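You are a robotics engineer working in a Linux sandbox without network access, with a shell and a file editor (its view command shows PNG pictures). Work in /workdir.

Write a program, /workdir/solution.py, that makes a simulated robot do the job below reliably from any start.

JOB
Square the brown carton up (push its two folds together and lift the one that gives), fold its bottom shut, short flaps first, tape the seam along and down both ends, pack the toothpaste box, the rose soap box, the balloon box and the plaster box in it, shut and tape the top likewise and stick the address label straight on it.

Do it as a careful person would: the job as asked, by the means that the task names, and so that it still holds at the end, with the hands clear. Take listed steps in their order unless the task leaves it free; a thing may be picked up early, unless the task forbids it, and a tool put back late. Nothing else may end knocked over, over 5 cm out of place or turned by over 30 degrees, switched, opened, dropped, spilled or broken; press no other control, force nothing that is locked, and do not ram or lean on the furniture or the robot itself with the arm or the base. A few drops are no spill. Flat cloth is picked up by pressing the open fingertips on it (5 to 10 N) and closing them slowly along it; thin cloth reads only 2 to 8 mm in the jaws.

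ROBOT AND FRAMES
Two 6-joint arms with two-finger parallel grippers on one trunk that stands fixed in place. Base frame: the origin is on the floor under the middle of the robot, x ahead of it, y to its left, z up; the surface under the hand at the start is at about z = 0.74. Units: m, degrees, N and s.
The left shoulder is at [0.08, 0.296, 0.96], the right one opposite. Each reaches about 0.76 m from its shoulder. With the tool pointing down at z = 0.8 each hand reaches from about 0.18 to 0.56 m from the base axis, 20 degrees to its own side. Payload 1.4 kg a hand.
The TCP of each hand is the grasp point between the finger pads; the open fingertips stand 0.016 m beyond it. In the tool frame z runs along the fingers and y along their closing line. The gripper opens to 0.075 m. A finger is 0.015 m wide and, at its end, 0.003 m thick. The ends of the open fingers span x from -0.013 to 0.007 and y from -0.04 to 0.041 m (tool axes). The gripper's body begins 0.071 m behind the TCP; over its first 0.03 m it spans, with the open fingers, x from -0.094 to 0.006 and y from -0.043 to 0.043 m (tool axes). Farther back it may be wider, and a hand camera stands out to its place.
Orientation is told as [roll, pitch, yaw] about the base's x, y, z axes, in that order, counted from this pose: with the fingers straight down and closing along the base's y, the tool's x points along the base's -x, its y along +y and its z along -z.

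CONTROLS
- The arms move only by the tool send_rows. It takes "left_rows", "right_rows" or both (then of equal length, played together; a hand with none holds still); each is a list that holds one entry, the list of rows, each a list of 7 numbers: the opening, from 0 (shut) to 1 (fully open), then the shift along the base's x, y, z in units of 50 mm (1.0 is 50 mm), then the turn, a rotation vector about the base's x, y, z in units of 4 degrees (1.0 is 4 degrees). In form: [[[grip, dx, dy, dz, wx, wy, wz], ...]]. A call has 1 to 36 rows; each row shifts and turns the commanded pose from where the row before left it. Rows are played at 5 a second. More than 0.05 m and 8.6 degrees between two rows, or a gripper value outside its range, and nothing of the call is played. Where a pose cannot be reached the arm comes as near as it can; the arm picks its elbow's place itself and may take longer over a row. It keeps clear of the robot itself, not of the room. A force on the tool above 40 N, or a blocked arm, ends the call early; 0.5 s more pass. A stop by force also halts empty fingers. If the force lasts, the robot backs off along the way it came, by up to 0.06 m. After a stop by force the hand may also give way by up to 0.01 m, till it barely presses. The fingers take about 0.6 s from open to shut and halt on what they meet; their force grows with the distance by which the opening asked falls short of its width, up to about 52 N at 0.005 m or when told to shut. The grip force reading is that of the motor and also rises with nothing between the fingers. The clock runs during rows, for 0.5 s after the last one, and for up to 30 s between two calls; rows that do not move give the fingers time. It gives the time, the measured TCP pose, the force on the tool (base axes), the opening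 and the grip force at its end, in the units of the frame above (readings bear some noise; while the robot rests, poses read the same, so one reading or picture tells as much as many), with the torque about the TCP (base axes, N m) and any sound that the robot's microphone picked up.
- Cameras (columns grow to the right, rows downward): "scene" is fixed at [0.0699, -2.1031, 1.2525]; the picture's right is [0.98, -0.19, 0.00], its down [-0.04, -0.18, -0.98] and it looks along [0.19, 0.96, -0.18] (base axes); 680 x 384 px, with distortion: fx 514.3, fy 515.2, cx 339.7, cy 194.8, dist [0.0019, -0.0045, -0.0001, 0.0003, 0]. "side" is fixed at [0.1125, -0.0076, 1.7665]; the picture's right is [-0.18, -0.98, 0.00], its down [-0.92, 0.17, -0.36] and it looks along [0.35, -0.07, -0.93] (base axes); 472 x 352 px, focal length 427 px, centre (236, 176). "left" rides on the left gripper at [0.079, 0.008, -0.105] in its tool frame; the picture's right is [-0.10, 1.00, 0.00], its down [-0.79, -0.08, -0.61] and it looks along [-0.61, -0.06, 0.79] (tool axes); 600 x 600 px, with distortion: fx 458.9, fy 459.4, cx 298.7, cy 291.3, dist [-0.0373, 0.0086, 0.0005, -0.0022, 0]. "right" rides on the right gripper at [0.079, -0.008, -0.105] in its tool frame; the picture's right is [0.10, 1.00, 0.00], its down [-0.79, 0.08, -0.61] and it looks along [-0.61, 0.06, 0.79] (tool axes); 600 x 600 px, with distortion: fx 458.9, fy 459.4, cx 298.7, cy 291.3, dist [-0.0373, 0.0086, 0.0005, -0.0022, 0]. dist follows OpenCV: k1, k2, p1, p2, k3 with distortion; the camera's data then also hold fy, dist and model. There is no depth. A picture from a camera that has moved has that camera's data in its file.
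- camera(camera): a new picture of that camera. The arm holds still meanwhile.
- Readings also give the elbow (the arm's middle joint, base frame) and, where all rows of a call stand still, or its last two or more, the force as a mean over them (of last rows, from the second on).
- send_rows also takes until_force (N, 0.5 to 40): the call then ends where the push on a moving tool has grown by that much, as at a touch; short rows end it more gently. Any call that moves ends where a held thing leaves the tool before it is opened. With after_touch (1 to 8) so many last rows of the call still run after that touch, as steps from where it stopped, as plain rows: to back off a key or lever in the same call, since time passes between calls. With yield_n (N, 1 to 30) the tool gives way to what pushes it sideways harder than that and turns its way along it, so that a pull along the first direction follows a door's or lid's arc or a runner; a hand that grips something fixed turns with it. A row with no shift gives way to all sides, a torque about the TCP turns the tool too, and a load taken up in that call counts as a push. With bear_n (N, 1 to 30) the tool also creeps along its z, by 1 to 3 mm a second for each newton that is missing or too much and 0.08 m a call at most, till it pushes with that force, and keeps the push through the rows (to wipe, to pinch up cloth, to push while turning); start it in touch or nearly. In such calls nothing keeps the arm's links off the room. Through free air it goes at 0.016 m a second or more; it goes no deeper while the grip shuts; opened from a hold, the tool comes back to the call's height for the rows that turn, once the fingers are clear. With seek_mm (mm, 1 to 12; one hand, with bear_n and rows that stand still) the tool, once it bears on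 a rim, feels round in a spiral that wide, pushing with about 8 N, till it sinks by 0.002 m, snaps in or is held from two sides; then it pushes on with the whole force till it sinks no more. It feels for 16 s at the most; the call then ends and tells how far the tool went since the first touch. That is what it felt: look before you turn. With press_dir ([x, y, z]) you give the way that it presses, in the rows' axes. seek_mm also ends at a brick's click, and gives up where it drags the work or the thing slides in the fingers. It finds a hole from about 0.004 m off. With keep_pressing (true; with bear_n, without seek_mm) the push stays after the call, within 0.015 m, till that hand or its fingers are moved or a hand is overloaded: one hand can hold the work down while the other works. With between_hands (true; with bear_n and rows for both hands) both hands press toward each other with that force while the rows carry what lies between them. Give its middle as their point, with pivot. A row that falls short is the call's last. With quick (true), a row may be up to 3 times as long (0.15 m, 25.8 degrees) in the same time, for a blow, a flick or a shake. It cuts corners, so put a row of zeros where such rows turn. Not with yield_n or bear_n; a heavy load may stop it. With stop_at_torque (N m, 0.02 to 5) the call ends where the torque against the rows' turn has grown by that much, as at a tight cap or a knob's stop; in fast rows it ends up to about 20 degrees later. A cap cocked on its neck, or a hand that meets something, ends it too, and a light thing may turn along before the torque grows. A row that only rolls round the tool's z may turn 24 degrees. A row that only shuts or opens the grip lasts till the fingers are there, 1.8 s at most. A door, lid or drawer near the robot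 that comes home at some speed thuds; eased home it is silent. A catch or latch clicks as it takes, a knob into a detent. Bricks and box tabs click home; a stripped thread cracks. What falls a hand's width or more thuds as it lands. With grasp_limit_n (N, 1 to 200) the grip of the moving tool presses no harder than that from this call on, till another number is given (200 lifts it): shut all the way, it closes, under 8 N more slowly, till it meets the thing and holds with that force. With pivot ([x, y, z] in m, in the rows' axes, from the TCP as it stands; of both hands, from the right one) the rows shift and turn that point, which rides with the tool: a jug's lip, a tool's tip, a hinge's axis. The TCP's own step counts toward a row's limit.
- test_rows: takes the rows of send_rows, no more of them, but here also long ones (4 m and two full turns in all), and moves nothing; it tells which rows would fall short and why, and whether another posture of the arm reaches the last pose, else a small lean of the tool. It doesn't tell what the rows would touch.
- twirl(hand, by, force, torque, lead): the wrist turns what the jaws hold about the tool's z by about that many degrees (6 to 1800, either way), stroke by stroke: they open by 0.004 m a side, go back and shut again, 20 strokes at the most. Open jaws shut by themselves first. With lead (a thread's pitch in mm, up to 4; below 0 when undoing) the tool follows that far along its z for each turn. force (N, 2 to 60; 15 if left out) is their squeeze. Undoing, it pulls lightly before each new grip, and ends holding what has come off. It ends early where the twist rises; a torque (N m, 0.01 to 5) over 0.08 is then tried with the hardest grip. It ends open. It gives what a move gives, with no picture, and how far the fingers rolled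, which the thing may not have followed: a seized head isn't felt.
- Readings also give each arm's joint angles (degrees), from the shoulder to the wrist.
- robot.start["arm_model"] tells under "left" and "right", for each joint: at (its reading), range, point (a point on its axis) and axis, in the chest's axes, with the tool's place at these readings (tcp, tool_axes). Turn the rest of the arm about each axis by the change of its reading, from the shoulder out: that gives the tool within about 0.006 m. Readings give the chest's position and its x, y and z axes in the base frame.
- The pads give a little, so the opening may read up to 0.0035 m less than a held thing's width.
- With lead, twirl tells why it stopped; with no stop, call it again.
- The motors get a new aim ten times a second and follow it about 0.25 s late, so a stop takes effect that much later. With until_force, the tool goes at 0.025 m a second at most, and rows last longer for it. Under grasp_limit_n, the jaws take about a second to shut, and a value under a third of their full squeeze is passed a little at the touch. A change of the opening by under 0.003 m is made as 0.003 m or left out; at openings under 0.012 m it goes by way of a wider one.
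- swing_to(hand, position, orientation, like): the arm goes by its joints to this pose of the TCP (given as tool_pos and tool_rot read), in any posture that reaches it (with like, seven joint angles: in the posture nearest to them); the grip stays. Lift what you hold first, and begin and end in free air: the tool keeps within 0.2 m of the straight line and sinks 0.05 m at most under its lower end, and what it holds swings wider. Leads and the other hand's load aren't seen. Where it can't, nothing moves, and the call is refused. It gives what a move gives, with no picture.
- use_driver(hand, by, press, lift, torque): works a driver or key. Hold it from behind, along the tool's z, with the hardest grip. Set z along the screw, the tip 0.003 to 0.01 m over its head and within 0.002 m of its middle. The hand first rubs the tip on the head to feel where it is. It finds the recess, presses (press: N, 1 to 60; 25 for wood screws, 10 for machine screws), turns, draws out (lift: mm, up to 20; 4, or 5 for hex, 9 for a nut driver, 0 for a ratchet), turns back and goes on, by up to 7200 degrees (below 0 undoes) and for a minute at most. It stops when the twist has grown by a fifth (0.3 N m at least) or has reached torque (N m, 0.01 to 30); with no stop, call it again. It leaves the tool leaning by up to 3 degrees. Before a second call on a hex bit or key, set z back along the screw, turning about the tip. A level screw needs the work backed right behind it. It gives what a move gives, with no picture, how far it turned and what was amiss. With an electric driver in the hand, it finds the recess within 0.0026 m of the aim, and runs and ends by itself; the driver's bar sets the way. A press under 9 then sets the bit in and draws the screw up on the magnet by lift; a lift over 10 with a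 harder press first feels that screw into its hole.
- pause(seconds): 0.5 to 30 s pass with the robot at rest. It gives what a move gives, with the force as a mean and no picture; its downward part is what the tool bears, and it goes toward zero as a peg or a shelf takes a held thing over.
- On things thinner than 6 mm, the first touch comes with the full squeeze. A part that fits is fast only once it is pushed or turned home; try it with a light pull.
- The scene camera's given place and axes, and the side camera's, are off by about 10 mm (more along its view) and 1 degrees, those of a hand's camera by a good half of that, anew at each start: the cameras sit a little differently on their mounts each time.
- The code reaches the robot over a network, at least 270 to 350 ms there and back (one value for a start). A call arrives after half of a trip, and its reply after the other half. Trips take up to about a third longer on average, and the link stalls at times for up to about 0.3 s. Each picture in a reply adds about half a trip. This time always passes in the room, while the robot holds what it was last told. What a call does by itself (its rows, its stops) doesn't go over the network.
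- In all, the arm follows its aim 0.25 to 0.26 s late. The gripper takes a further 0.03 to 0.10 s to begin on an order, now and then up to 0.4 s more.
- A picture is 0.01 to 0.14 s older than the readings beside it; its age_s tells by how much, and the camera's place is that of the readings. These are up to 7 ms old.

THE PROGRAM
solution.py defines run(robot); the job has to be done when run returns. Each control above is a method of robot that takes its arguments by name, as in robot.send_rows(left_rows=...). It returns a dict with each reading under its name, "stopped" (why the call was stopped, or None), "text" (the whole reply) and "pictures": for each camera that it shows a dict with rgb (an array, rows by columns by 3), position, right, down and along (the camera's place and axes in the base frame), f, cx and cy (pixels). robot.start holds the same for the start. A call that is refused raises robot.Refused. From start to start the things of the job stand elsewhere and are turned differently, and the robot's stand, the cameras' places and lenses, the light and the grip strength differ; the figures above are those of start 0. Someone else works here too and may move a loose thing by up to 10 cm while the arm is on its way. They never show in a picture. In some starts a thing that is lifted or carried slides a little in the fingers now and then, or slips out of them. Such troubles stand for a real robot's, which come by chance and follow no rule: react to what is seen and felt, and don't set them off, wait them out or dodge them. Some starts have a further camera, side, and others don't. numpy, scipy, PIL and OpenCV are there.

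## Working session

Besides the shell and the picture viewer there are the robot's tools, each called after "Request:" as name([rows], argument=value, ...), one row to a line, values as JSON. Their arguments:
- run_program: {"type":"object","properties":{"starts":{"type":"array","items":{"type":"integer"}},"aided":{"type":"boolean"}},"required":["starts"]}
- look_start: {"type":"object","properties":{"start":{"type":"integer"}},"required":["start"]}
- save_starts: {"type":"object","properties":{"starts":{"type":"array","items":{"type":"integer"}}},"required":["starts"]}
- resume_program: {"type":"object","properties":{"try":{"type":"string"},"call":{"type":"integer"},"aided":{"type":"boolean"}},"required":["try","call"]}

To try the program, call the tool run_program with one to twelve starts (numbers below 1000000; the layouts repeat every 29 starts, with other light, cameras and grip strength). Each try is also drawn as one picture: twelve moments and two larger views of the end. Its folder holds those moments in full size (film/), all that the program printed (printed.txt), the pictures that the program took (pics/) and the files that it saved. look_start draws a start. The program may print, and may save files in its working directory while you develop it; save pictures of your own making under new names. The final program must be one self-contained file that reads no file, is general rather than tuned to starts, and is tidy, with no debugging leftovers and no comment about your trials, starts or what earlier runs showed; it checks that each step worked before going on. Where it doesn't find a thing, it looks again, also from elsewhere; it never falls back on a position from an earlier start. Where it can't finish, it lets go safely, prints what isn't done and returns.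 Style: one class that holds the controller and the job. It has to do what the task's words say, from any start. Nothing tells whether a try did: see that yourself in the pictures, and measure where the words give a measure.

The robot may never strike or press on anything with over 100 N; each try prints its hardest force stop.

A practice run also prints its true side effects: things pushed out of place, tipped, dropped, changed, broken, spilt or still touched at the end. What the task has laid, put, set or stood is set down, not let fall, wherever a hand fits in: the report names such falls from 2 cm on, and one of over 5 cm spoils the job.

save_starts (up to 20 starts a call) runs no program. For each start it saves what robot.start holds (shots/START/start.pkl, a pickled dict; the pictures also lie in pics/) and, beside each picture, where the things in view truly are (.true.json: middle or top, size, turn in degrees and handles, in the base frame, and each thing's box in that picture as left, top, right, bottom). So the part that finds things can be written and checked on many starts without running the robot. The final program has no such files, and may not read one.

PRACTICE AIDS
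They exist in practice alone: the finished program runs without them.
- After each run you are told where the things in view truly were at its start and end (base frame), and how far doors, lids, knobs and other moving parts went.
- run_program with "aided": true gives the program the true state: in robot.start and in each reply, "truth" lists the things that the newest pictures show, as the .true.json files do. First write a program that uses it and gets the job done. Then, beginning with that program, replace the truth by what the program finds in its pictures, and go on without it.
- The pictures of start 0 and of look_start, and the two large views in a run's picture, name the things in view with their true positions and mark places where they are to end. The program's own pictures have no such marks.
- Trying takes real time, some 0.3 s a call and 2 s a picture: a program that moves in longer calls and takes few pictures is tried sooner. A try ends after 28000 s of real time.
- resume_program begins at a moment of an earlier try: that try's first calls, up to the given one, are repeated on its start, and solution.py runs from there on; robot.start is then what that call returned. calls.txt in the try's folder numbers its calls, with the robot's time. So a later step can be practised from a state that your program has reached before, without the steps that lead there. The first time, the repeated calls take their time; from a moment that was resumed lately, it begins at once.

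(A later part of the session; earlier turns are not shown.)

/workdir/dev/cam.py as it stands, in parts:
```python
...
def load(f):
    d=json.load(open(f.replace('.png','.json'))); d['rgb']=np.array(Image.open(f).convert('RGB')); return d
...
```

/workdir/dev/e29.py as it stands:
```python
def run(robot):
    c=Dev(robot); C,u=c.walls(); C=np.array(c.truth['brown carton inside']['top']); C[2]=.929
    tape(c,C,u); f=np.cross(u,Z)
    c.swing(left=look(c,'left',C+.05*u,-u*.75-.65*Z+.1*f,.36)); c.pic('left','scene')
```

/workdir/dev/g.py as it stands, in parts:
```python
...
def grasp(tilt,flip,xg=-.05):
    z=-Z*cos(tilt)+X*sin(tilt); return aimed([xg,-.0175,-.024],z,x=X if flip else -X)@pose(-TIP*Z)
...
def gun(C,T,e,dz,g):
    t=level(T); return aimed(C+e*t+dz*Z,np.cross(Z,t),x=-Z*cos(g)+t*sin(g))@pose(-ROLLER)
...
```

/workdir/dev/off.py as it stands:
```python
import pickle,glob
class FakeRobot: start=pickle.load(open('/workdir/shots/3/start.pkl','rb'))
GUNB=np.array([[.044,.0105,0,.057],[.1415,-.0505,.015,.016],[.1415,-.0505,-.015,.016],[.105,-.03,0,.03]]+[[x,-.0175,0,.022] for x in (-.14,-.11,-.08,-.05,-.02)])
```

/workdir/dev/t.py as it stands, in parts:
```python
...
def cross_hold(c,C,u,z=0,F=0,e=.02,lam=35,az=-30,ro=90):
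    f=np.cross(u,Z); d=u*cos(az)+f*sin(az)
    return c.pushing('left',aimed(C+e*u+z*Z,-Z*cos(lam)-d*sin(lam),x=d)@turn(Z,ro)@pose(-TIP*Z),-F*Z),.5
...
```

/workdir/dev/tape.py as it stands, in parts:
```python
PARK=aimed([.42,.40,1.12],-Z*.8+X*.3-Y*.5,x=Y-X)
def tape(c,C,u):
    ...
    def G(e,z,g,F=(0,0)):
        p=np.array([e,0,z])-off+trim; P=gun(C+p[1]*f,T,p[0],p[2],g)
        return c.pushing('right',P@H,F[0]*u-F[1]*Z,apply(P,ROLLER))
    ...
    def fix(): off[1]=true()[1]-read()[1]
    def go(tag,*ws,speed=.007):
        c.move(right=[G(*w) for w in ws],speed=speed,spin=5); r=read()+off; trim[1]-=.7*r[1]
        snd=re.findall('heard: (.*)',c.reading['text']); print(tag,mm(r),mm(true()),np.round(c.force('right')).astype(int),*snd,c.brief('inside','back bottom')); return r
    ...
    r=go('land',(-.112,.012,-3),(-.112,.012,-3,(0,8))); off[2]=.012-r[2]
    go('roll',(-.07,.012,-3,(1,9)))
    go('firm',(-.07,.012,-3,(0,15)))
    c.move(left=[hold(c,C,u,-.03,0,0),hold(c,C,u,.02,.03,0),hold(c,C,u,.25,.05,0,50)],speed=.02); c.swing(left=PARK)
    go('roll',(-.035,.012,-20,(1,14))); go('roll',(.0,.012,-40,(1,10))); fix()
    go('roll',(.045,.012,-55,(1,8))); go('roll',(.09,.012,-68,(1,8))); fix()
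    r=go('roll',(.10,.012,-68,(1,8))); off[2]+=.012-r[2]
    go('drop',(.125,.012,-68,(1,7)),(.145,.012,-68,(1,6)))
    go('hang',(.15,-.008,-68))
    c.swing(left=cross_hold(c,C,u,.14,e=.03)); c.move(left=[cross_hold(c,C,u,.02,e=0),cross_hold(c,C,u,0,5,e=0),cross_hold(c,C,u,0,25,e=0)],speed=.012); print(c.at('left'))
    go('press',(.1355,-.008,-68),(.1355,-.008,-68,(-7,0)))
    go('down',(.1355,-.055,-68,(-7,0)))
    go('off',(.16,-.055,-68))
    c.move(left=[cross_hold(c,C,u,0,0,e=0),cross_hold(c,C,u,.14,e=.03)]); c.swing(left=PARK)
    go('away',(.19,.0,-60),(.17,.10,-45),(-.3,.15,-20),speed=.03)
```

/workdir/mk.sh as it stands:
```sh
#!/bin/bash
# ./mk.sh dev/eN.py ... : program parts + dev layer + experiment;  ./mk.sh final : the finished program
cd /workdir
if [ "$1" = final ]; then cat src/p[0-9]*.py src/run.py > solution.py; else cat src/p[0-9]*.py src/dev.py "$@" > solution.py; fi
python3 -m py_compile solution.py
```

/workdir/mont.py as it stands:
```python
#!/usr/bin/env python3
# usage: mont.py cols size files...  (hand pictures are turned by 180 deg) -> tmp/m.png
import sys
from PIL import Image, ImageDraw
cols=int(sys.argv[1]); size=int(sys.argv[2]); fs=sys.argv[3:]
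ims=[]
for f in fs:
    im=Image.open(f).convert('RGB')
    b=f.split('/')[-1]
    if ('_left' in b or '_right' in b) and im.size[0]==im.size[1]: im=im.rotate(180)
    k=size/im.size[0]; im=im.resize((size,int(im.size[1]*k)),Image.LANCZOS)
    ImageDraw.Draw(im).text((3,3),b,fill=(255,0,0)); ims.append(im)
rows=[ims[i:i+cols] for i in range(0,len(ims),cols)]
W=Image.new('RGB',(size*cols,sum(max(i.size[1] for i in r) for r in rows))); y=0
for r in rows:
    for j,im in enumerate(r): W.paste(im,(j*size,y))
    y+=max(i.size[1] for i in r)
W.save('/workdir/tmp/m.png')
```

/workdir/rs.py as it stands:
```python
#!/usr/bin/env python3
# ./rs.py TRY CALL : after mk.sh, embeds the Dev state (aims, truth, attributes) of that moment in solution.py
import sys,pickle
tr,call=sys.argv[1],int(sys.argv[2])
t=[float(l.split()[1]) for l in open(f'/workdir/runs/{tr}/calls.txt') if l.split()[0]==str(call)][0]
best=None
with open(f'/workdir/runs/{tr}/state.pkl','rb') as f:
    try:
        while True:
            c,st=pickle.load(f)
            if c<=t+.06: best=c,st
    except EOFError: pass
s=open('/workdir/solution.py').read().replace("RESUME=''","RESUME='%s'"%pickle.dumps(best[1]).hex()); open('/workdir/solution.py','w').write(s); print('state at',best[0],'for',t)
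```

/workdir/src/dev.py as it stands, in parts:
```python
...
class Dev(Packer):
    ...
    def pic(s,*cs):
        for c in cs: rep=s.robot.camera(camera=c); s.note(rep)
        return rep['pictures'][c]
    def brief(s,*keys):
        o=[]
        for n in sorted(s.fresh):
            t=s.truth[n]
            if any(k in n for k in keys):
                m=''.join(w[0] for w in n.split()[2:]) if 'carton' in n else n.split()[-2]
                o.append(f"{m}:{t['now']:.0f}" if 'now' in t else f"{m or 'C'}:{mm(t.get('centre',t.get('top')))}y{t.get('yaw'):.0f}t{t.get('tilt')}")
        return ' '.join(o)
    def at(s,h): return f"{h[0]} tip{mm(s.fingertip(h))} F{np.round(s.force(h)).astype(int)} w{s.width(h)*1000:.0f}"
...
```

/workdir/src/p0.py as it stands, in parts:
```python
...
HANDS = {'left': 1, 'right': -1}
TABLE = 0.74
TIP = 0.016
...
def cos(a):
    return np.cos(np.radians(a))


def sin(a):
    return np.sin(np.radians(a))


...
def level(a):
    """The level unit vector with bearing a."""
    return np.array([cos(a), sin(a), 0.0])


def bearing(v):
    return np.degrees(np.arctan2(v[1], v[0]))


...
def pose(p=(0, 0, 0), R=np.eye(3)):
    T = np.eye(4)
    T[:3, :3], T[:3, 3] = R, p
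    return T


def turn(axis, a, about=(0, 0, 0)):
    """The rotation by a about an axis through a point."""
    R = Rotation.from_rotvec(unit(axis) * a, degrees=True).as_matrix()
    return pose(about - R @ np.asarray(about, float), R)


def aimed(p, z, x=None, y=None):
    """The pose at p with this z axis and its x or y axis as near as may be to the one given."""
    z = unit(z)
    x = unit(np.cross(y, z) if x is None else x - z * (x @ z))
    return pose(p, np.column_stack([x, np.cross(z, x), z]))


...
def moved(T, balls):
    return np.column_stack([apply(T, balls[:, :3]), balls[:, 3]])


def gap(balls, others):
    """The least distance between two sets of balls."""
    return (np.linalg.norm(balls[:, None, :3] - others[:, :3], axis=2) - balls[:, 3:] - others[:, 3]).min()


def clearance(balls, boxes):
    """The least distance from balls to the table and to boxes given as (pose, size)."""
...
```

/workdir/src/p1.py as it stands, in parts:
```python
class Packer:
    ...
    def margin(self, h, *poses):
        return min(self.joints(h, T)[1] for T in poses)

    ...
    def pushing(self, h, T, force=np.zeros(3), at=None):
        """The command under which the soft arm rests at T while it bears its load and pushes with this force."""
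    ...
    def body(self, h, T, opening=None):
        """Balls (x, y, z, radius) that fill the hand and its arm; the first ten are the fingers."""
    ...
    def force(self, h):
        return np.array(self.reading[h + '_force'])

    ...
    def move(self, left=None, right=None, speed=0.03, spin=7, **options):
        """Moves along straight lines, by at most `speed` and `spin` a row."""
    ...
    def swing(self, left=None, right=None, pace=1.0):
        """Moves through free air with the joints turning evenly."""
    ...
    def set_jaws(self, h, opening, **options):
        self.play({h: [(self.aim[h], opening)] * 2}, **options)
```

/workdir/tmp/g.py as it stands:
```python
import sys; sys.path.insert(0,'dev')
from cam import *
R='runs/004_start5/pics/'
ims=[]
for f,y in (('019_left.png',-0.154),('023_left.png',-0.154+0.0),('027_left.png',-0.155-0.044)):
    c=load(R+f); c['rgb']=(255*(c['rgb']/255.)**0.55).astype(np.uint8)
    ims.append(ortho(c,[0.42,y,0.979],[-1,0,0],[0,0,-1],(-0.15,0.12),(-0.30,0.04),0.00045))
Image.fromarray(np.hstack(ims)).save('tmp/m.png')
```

```bash
cd /workdir && head -3 runs/052_start3/printed.txt; ./mont.py 2 600 $(ls runs/052_start3/pics/*left.png | tail -1) $(ls runs/052_start3/pics/*scene.png | tail -1)
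```

```text
air [-160   -1  -49] [-151   -2  -46] [-1  0 -3] bbf:90 i:[ 457 -121  921]y-74tNone
press [-135    2  -48] [-133   -1  -46] [ 3 -6 -3] rip bbf:90 i:[ 457 -121  921]y-74tNone
up [-84 -14   9] [-74 -16  12] [-1  0 -5] rip, rip bbf:90 i:[ 457 -121  921]y-74tNone
```

View /workdir/tmp/m.png

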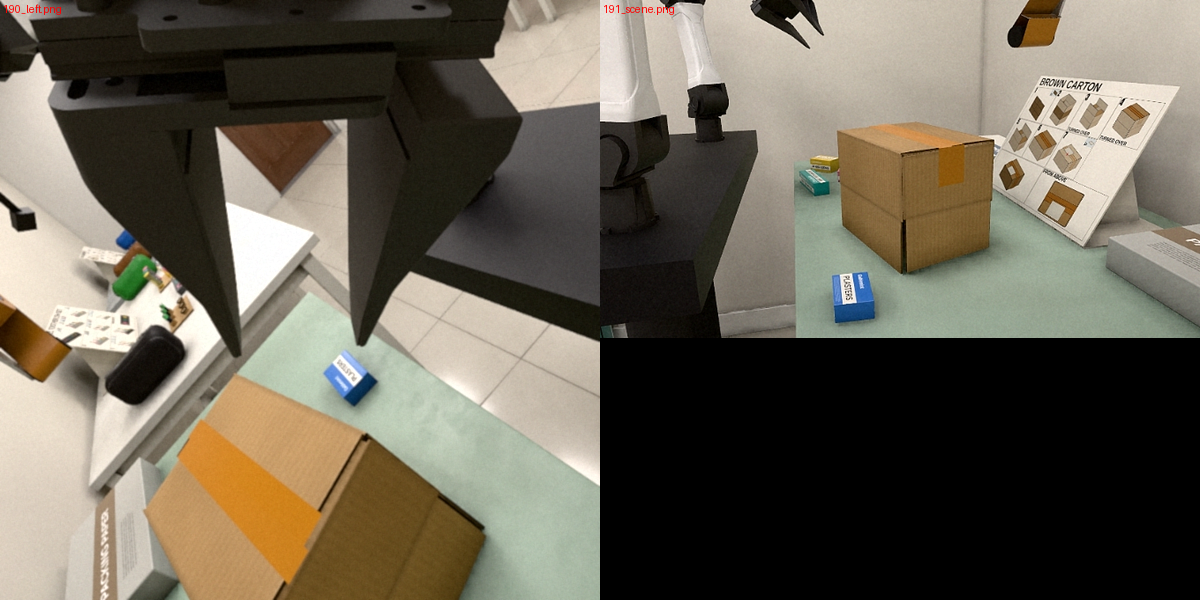

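```bash
cd /workdir
cat > tmp/s9.py <<'E'
exec(''.join(open(f).read() for f in ('src/p0.py','src/p1.py','dev/g.py','dev/off.py')))
from scipy.optimize import minimize
c=Packer(FakeRobot); H=grasp(0,1)
CHEST=(pose([.05,0,.8]),(.2,.8,.18))
def parts(top,x,y,T,v):
    C=np.array([x,y,top]); u=level(T); f=np.cross(u,Z); box=(pose(C-(top-.74)/2*Z)@turn(Z,T),(.247,.177,top-.74))
    g1,g2,e,lam,az,ro=v; e=np.clip(e,-60,60)/1000; g2=min(g2,-60); g1=min(g1,-60)
    d=u*cos(az)+f*sin(az); L=aimed(C+e*u,-Z*cos(lam)-d*sin(lam),x=d)@turn(Z,ro)@pose(-TIP*Z); b=c.body('left',L,0); o=dict(ml=c.margin('left',L)*2.5,box=clearance(b[2:],[box])*1000+40)
    for k,(z,g) in enumerate(((-.008,g1),(-.055,g2))):
        P=gun(C,T,.1355,z,g); R=P@H; rb=c.body('right',R,.3); gb=moved(P,GUNB)
        o['mr%d'%k]=c.margin('right',R)*2.5; o['arm%d'%k]=gap(b,rb)*1000; o['gun%d'%k]=gap(b,gb)*1000+10; o['ch%d'%k]=clearance(np.vstack([rb[:-4],gb]),[CHEST])*1000+10
    return o
if __name__=='__main__':
  print({k:round(v) for k,v in parts(.929,.457,-.121,106,(-68,-70,0,35,-30,90)).items()})
  print({k:round(v) for k,v in parts(.929,.457,-.121,106,(-68,-70,20,35,-30,90)).items()})
  for top in (.929,.847):
    for x,y,T in ((.45,-.12,105),(.48,-.12,105),(.48,-.12,95),(.45,-.16,100),(.48,-.16,105),(.48,-.06,100),(.48,-.16,115),(.51,-.1,105)):
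        def sc(v): a=np.array(list(parts(top,x,y,T,v).values())); return np.log(np.exp(-a/3).sum())
        r=min((minimize(sc,[-90+(.929-top)*250,-75+(.929-top)*150,20,25,-20,ro],method='Nelder-Mead',options=dict(maxfev=250,initial_simplex=np.vstack([np.zeros(6),np.diag([8,8,20,10,25,30])])+[-90+(.929-top)*250,-75+(.929-top)*150,20,25,-20,ro])) for ro in (0,80)),key=lambda r:r.fun)
        o=parts(top,x,y,T,r.x); print(top,x,y,T,'m1 %.0f'%c.margin('right',gun(np.array([x,y,top]),T,-.165,-.05,3)@H),np.round(r.x).astype(int),{k:round(v) for k,v in sorted(o.items(),key=lambda a:a[1])[:5]})
E
python3 tmp/s9.py
```

```text
{'ml': 88, 'box': 45, 'mr0': 80, 'arm0': -13, 'gun0': 35, 'ch0': 124, 'mr1': 79, 'arm1': 16, 'gun1': 59, 'ch1': 72}
{'ml': 86, 'box': 45, 'mr0': 80, 'arm0': 0, 'gun0': 17, 'ch0': 124, 'mr1': 79, 'arm1': 26, 'gun1': 45, 'ch1': 72}
0.929 0.45 -0.12 105 m1 40 [-88 -76  53  57 -64 -19] {'arm0': 44, 'box': 46, 'gun0': 47, 'ch0': 49, 'gun1': 49}
0.929 0.48 -0.12 105 m1 47 [-90 -77  37  51 -53   0] {'box': 49, 'arm0': 55, 'ch0': 56, 'gun0': 57, 'arm1': 59}
0.929 0.48 -0.12 95 m1 37 [-90 -80  50  32 -52   0] {'box': 52, 'mr0': 64, 'gun0': 64, 'ml': 65, 'mr1': 67}
0.929 0.45 -0.16 100 m1 38 [-90 -77  31  50 -50   0] {'box': 49, 'arm0': 54, 'ch0': 54, 'arm1': 57, 'ch1': 59}
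0.929 0.48 -0.16 105 m1 48 [-90 -76  38  53 -54   0] {'box': 49, 'arm0': 54, 'ch0': 55, 'gun0': 56, 'arm1': 58}
0.929 0.48 -0.06 100 m1 41 [-65 -64  35  48 -71   0] {'box': 50, 'arm0': 53, 'mr0': 54, 'gun0': 59, 'gun1': 60}
0.929 0.48 -0.16 115 m1 45 [-86 -73  20  58 -42  -8] {'box': 47, 'arm0': 48, 'gun0': 49, 'ch0': 51, 'arm1': 54}
0.929 0.51 -0.1 105 m1 49 [-94 -84  52  38 -56   0] {'box': 51, 'mr0': 60, 'arm0': 60, 'gun0': 61, 'ch1': 64}
0.847 0.45 -0.12 105 m1 25 [-69 -58  23  53 -55 -19] {'ch1': 32, 'arm0': 39, 'gun1': 42, 'ch0': 42, 'arm1': 46}
0.847 0.48 -0.12 105 m1 27 [-72 -56  18  50 -58 -19] {'ch1': 46, 'box': 48, 'arm0': 48, 'ch0': 50, 'gun1': 51}
0.847 0.48 -0.12 95 m1 25 [-83 -75  48  26 -49   0] {'ch1': 46, 'box': 52, 'mr0': 65, 'gun0': 66, 'arm0': 67}
0.847 0.45 -0.16 100 m1 25 [-72 -57   6  49 -46 -31] {'ch1': 46, 'arm0': 47, 'box': 47, 'gun1': 49, 'ch0': 49}
0.847 0.48 -0.16 105 m1 27 [-72 -62   5  54 -45 -21] {'ch1': 46, 'box': 47, 'arm0': 49, 'ch0': 49, 'gun1': 50}
0.847 0.48 -0.06 100 m1 25 [-68 -56  23  38 -68   0] {'ch1': 46, 'box': 51, 'arm0': 58, 'mr0': 60, 'gun1': 63}
0.847 0.48 -0.16 115 m1 31 [-67 -28   7  57 -44 -22] {'ch1': 24, 'mr1': 34, 'arm0': 42, 'gun1': 44, 'ch0': 45}
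0.847 0.51 -0.1 105 m1 29 [-81 -78  47  34 -63   0] {'ch1': 46, 'box': 52, 'ch0': 57, 'arm0': 61, 'gun0': 62}
```

```bash
cd /workdir && python3 - <<'E'
s=open('dev/tape.py').read()
a=s.index("    go('hang'"); b=s.index("    go('away'")
s=s[:a]+"""    go('hang',(.15,-.008,-88)); K=dict(e=.05,lam=50,az=-62,ro=-15)
    c.swing(left=cross_hold(c,C,u,.10,**K)); c.move(left=[cross_hold(c,C,u,.02,**K),cross_hold(c,C,u,0,5,**K),cross_hold(c,C,u,0,25,**K)],speed=.012); print(c.at('left'))
    fix(); go('near',(.143,-.008,-88))
    go('press',(.1355,-.008,-88),(.1355,-.008,-88,(-7,0)))
    go('down',(.1355,-.055,-76,(-7,0)))
    go('off',(.16,-.055,-76))
    c.move(left=[cross_hold(c,C,u,0,0,**K),cross_hold(c,C,u,.10,**K)]); c.swing(left=PARK)
"""+"""    go('away',(.19,.0,-60),(.19,.10,-45),speed=.03); go('away',(-.3,.15,-20),speed=.03)
"""
open('dev/tape.py','w').write(s)
E
./mk.sh dev/g.py dev/t.py dev/tape.py dev/e29.py && ./rs.py 046_start3 100
```

```text
state at 199.7 for 200.0
```

Request:
resume_program(try="046_start3", call=100, aided=true)

```text
start 3: the program ran to its end; ended at 299 s after 57 calls; force stops 0; side effects: sa gun is still touched; picture: runs/053_start3/film.png
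truly, at the start (base frame, m): toothpaste box middle [0.31, 0.191, 0.756], turned 104.0 degrees; brown carton inside top [0.405, -0.005, 0.828], turned -90.0 degrees; rose soap box middle [0.419, 0.245, 0.755], turned 168.0 degrees; balloon box middle [0.351, 0.367, 0.758], turned 138.0 degrees; plaster box middle [0.335, -0.37, 0.753], turned -93.0 degrees; address label middle [0.535, 0.24, 0.815], turned -90.0 degrees; blue tape gun middle [0.484, -0.441, 0.769], turned 10.0 degrees; brown carton right bottom flap middle [0.36, -0.21, 0.745], turned to -0.0 degrees (shut 90.0, open 0.0); brown carton back bottom flap middle [0.356, -0.175, 0.752], turned to 0.0 degrees (shut 90.0, open 0.0); brown carton right wall middle [0.45, -0.21, 0.745], turned to 2.0 degrees (shut 90.0, open 0.0); brown carton back wall middle [0.45, -0.175, 0.752], turned to 178.0 degrees (shut 90.0, open 0.0); brown carton right top flap middle [0.54, -0.21, 0.745], turned to -0.0 degrees (shut 90.0, open 0.0); brown carton back top flap middle [0.544, -0.175, 0.752], turned to 0.0 degrees (shut 90.0, open 0.0)
truly, at the end (base frame, m): brown carton middle [0.375, -0.145, 0.876], turned -74.0 degrees; toothpaste box middle [0.31, 0.191, 0.756], turned 104.0 degrees; brown carton inside top [0.459, -0.121, 0.921], turned -74.0 degrees; rose soap box middle [0.419, 0.245, 0.755], turned 168.0 degrees; balloon box middle [0.351, 0.367, 0.758], turned 138.0 degrees; plaster box middle [0.335, -0.37, 0.753], turned -93.0 degrees; address label middle [0.535, 0.24, 0.815], turned -90.0 degrees; blue tape gun middle [0.555, -0.401, 1.24], turned -71.0 degrees; brown carton left bottom flap middle [0.437, -0.042, 0.923], turned to 90.0 degrees (shut 90.0, open 0.0); brown carton left wall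 middle [0.423, -0.001, 0.876], turned to 92.0 degrees (shut 90.0, open 0.0); brown carton front bottom flap middle [0.417, -0.133, 0.927], turned to 90.3 degrees (shut 90.0, open 0.0); brown carton back bottom flap middle [0.499, -0.103, 0.927], turned to 90.3 degrees (shut 90.0, open 0.0); brown carton left top flap middle [0.423, -0.001, 0.787], turned to -0.0 degrees (shut 90.0, open 0.0); brown carton right bottom flap middle [0.479, -0.194, 0.923], turned to 90.0 degrees (shut 90.0, open 0.0); brown carton back wall middle [0.54, -0.091, 0.876], turned to 88.0 degrees (shut 90.0, open 0.0); brown carton front top flap middle [0.374, -0.146, 0.783], turned to -1.3 degrees (shut 90.0, open 0.0)
truly, parts that move: brown carton right bottom flap turns from 90 (shut) to 0 (open) degrees: -0 at the start, -0 to 90 on the way, 90 at the end; brown carton back bottom flap turns from 90 (shut) to 0 (open) degrees: 0 at the start, 0 to 90.3 on the way, 90.3 at the end; brown carton right wall turns from 90 (shut) to 0 (open) degrees: 2 at the start, 2 to 92 on the way, 92 at the end; brown carton back wall turns from 90 (shut) to 0 (open) degrees: 178 at the start, 88 to 178 on the way, 88 at the end; brown carton right top flap turns from 90 (shut) to 0 (open) degrees: -0 at the start, -0 to -0 on the way, 0 at the end; brown carton back top flap turns from 90 (shut) to 0 (open) degrees: 0 at the start, 0 to 0 on the way, 0 at the end; brown carton front bottom flap turns from 90 (shut) to 0 (open) degrees: 90.3 at the start, 90.3 to 90.3 on the way, 90.3 at the end; brown carton left bottom flap turns from 90 (shut) to 0 (open) degrees: 90 at the start, 90 to 90 on the way, 90 at the end
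air [-160   -2  -49] [-151   -5  -46] [-1 -1 -3] bbf:90 i:[ 457 -121  921]y-74tNone
press [-135    3  -48] [-133    1  -44] [ 3 -6 -3] rip bbf:90 i:[ 457 -121  921]y-74tNone
up [-83 -15   9] [-73 -18  12] [-2  0 -5] rip, rip bbf:90 i:[ 457 -121  921]y-74tNone
hover [-110   10   29] [-99   8  33] [ 0 -1 -2] bbf:90 i:[ 457 -121  921]y-74tNone
land [-108   -3    6] [-98  -3  12] [0 1 1] rip bbf:90 i:[ 457 -121  921]y-74tNone
roll [-67   4  11] [-56   4  12] [ 0 -1  2] rip bbf:90 i:[ 457 -121  921]y-74tNone
firm [-68  -2   8] [-56   1  12] [2 0 9] bbf:90 i:[ 457 -121  921]y-74tNone
roll [-27   6  12] [-14   5  12] [ 0 -2  9] rip, rip bbf:90 i:[ 457 -121  921]y-74tNone
roll [ 7  7 19] [17  1 12] [ 0 -1  7] rip bbf:90 i:[ 456 -121  921]y-74tNone
roll [45 -2 22] [49 -6 12] [ 0 -3  6] rip, rip bbf:90 i:[ 456 -121  921]y-74tNone
roll [90 -1 23] [ 89 -11  12] [-1 -1  4] rip, rip bbf:90 i:[ 456 -121  921]y-74tNone
roll [100  -3  22] [99 -2 11] [ 0 -2  4] bbf:90 i:[ 456 -121  921]y-74tNone
drop [167   2 -14] [173   2 -22] [ 0 -3 -4] rip bbf:90 i:[ 457 -121  921]y-74tNone
hang [153  -4 -10] [149  -7 -20] [ 0 -2 -3] bbf:90 i:[ 457 -121  921]y-74tNone
l tip[439 -69 922] F[ 0 -1 24] w36
near [147  -3 -11] [144  -4 -20] [ 1  3 -4] bbf:90 i:[ 457 -121  921]y-74tNone
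press [138  -1 -10] [140  -1 -20] [-2  9 -6] rip bbf:90 i:[ 457 -121  921]y-74tNone
down [134  -1 -47] [140   1 -57] [-3  6 -2] rip bbf:90 i:[ 457 -121  921]y-74tNone
off [163   4 -54] [164   7 -64] [ 0 -3 -4] bbf:90 i:[ 457 -121  921]y-74tNone
away [192  -1 101] [207   3  94] [ 0  1 -5] snap bbf:90 i:[ 459 -121  921]y-74tNone
away [-298    4  156] [-293   16  161] [-2  1 -6] i:[ 459 -121  921]y-74tNone
```

```bash
cd /workdir && ./mont.py 2 500 $(ls runs/053_start3/pics/*left.png | tail -1) $(ls runs/053_start3/pics/*scene.png | tail -1); tail -1 runs/053_start3/calls.txt
```

```text
157 298.7 s camera
```

View /workdir/tmp/m.png

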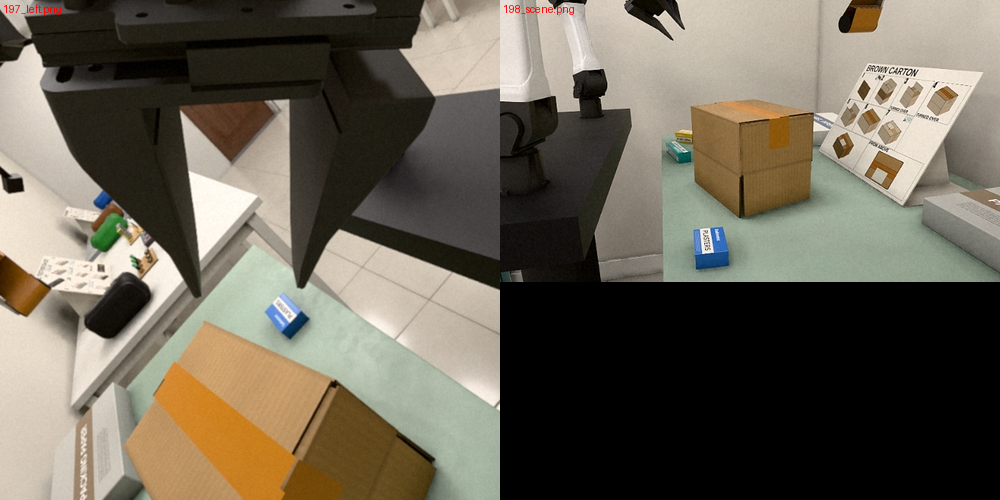

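```bash
cd /workdir
cat > dev/q2.py <<'E'
def frame(C,T,ph=0): return pose(C)@turn(Z,T-90)@turn(Y,ph)
def palm(h,th,be,gap=0,at=(-.05,.028)):
    out=HANDS[h]*Y; e=X*cos(th)-Z*sin(th)
    return aimed(np.array([at[0],0,at[1]])+out*(.1235+gap),e*cos(be)-out*sin(be),x=-e*sin(be)-out*cos(be))@pose((-.005,0,-TIP))
def turnway(C0,T0,C1,T1,end=90):
    W=[]
    for k,lift in [(0,0),(0,.015)]+[(k,.018) for k in (.1,.2,.35,.5,.65,.8,.9)]+[(1,.008),(1,0)]:
        p=C0+(C1-C0)*k; ph=end*k; p[2]=TABLE+.0885*sin(ph)+.136*cos(ph)+lift; W.append(frame(p,T0+(T1-T0)*k,ph))
    return W
def topple(c,C,u,C1,T1,th=-25,be=72,F=11):
    W=turnway(C,bearing(u),np.r_[C1,0],T1); extra=0
    def at(K,gap=0,F=0): return {h:(c.pushing(h,K@palm(h,th,be,gap),-HANDS[h]*F*K[:3,1]+(F>0)*.5*Z),.7) for h in HANDS}
    def many(L): return {h:[a[h] for a in L] for h in HANDS}
    def rep(t,*cs): c.pic('side',*cs); print(t,c.at('left'),c.at('right'),c.truth['brown carton right wall'].get('axis'),c.brief('inside','right wall','top flap'))
    c.swing(**at(pose(.10*Z)@W[0],.05)); c.move(**at(W[0],.03)); c.move(**many([at(W[0]),at(W[0],0,F)]),speed=.006); rep('squeeze')
    for i in range(2):
        got=(c.force('left')-c.force('right'))@u/2
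        if abs(got-F)<2.5: break
        extra-=(F-got)/1500; c.move(**at(W[0],extra,F),speed=.004); rep('more')
    c.move(**many([at(K,extra,F) for K in W[1:6]]),speed=.015,spin=5); rep('half','scene')
    c.move(**many([at(K,extra,F) for K in W[6:-1]]),speed=.015,spin=5); rep('end','scene')
    c.move(**at(W[-1],extra,F),speed=.004); rep('down')
    c.move(**many([at(W[-1],extra),at(W[-1],.025)]),speed=.008); c.move(**at(pose(.1*Z)@W[-1],.06)); rep('off','scene')
def putgun(c,G):
    H=grasp(0,1); up=lambda z: c.pushing('right',pose(z*Z)@G@H)
    c.swing(right=up(.2),pace=.7); c.move(right=up(.03),speed=.02); c.move(right=up(.0),speed=.006); print(c.at('right'))
    c.load['right']=(0,np.zeros(3)); c.move(right=up(0)); c.set_jaws('right',.7); c.move(right=up(.1)); c.pic('side'); print(c.brief('gun'))
E
cat > tmp/s10.py <<'E'
exec(''.join(open(f).read() for f in ('src/p0.py','src/p1.py','dev/g.py','dev/off.py','dev/q2.py')))
c=Packer(FakeRobot); CHEST=(pose([.05,0,.8]),(.2,.8,.18))
for x,y,T in ((.459,-.121,106),(.48,-.12,97),(.48,-.06,97),(.48,-.12,85)):
  for be in (60,66,72):
    o=[]
    for th in (-45,-35,-25,-15):
        W=turnway(np.array([x,y,.876]),T,np.array([.47,y,0]),85)
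        P={h:[W[0]@palm(h,th,be,.03)]+[K@palm(h,th,be) for K in W]+[W[-1]@palm(h,th,be,.025)] for h in HANDS}
        o.append(f"th{th} dn{cos(be)*sin(th+90):.2f} m{c.margin('left',*P['left']):.0f},{c.margin('right',*P['right']):.0f} cl{min(clearance(c.body(h,T_,.7)[:-4],[CHEST]) for h in HANDS for T_ in P[h])*1000:.0f}")
    print(x,y,T,be,' | '.join(o))
E
python3 tmp/s10.py
```

```text
0.459 -0.121 106 60 th-45 dn0.35 m-53,-91 cl26 | th-35 dn0.41 m-48,-92 cl28 | th-25 dn0.45 m-42,-95 cl23 | th-15 dn0.48 m-35,-108 cl20
0.459 -0.121 106 66 th-45 dn0.29 m-46,-95 cl44 | th-35 dn0.33 m-41,-114 cl40 | th-25 dn0.37 m-36,-113 cl37 | th-15 dn0.39 m-29,-118 cl34
0.459 -0.121 106 72 th-45 dn0.22 m-37,-106 cl55 | th-35 dn0.25 m-33,-118 cl53 | th-25 dn0.28 m-28,-115 cl51 | th-15 dn0.30 m-24,-117 cl50
0.48 -0.12 97 60 th-45 dn0.35 m-44,-88 cl17 | th-35 dn0.41 m-38,-87 cl22 | th-25 dn0.45 m-31,-86 cl29 | th-15 dn0.48 m-23,-87 cl39
0.48 -0.12 97 66 th-45 dn0.29 m-37,-94 cl37 | th-35 dn0.33 m-32,-95 cl40 | th-25 dn0.37 m-25,-98 cl45 | th-15 dn0.39 m-18,-105 cl53
0.48 -0.12 97 72 th-45 dn0.22 m-29,-100 cl56 | th-35 dn0.25 m-24,-116 cl55 | th-25 dn0.28 m-18,-114 cl56 | th-15 dn0.30 m-13,-120 cl59
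0.48 -0.06 97 60 th-45 dn0.35 m-53,-79 cl16 | th-35 dn0.41 m-46,-73 cl23 | th-25 dn0.45 m-38,-65 cl34 | th-15 dn0.48 m-29,-50 cl54
0.48 -0.06 97 66 th-45 dn0.29 m-46,-85 cl29 | th-35 dn0.33 m-39,-82 cl34 | th-25 dn0.37 m-32,-78 cl38 | th-15 dn0.39 m-23,-71 cl43
0.48 -0.06 97 72 th-45 dn0.22 m-39,-94 cl48 | th-35 dn0.25 m-32,-94 cl47 | th-25 dn0.28 m-25,-95 cl47 | th-15 dn0.30 m-17,-101 cl48
0.48 -0.12 85 60 th-45 dn0.35 m-41,-87 cl16 | th-35 dn0.41 m-33,-80 cl24 | th-25 dn0.45 m-24,-70 cl38 | th-15 dn0.48 m-15,-54 cl60
0.48 -0.12 85 66 th-45 dn0.29 m-36,-93 cl30 | th-35 dn0.33 m-28,-88 cl33 | th-25 dn0.37 m-19,-82 cl38 | th-15 dn0.39 m-10,-71 cl47
0.48 -0.12 85 72 th-45 dn0.22 m-30,-103 cl45 | th-35 dn0.25 m-22,-101 cl45 | th-25 dn0.28 m-14,-101 cl46 | th-15 dn0.30 m-5,-104 cl52
```

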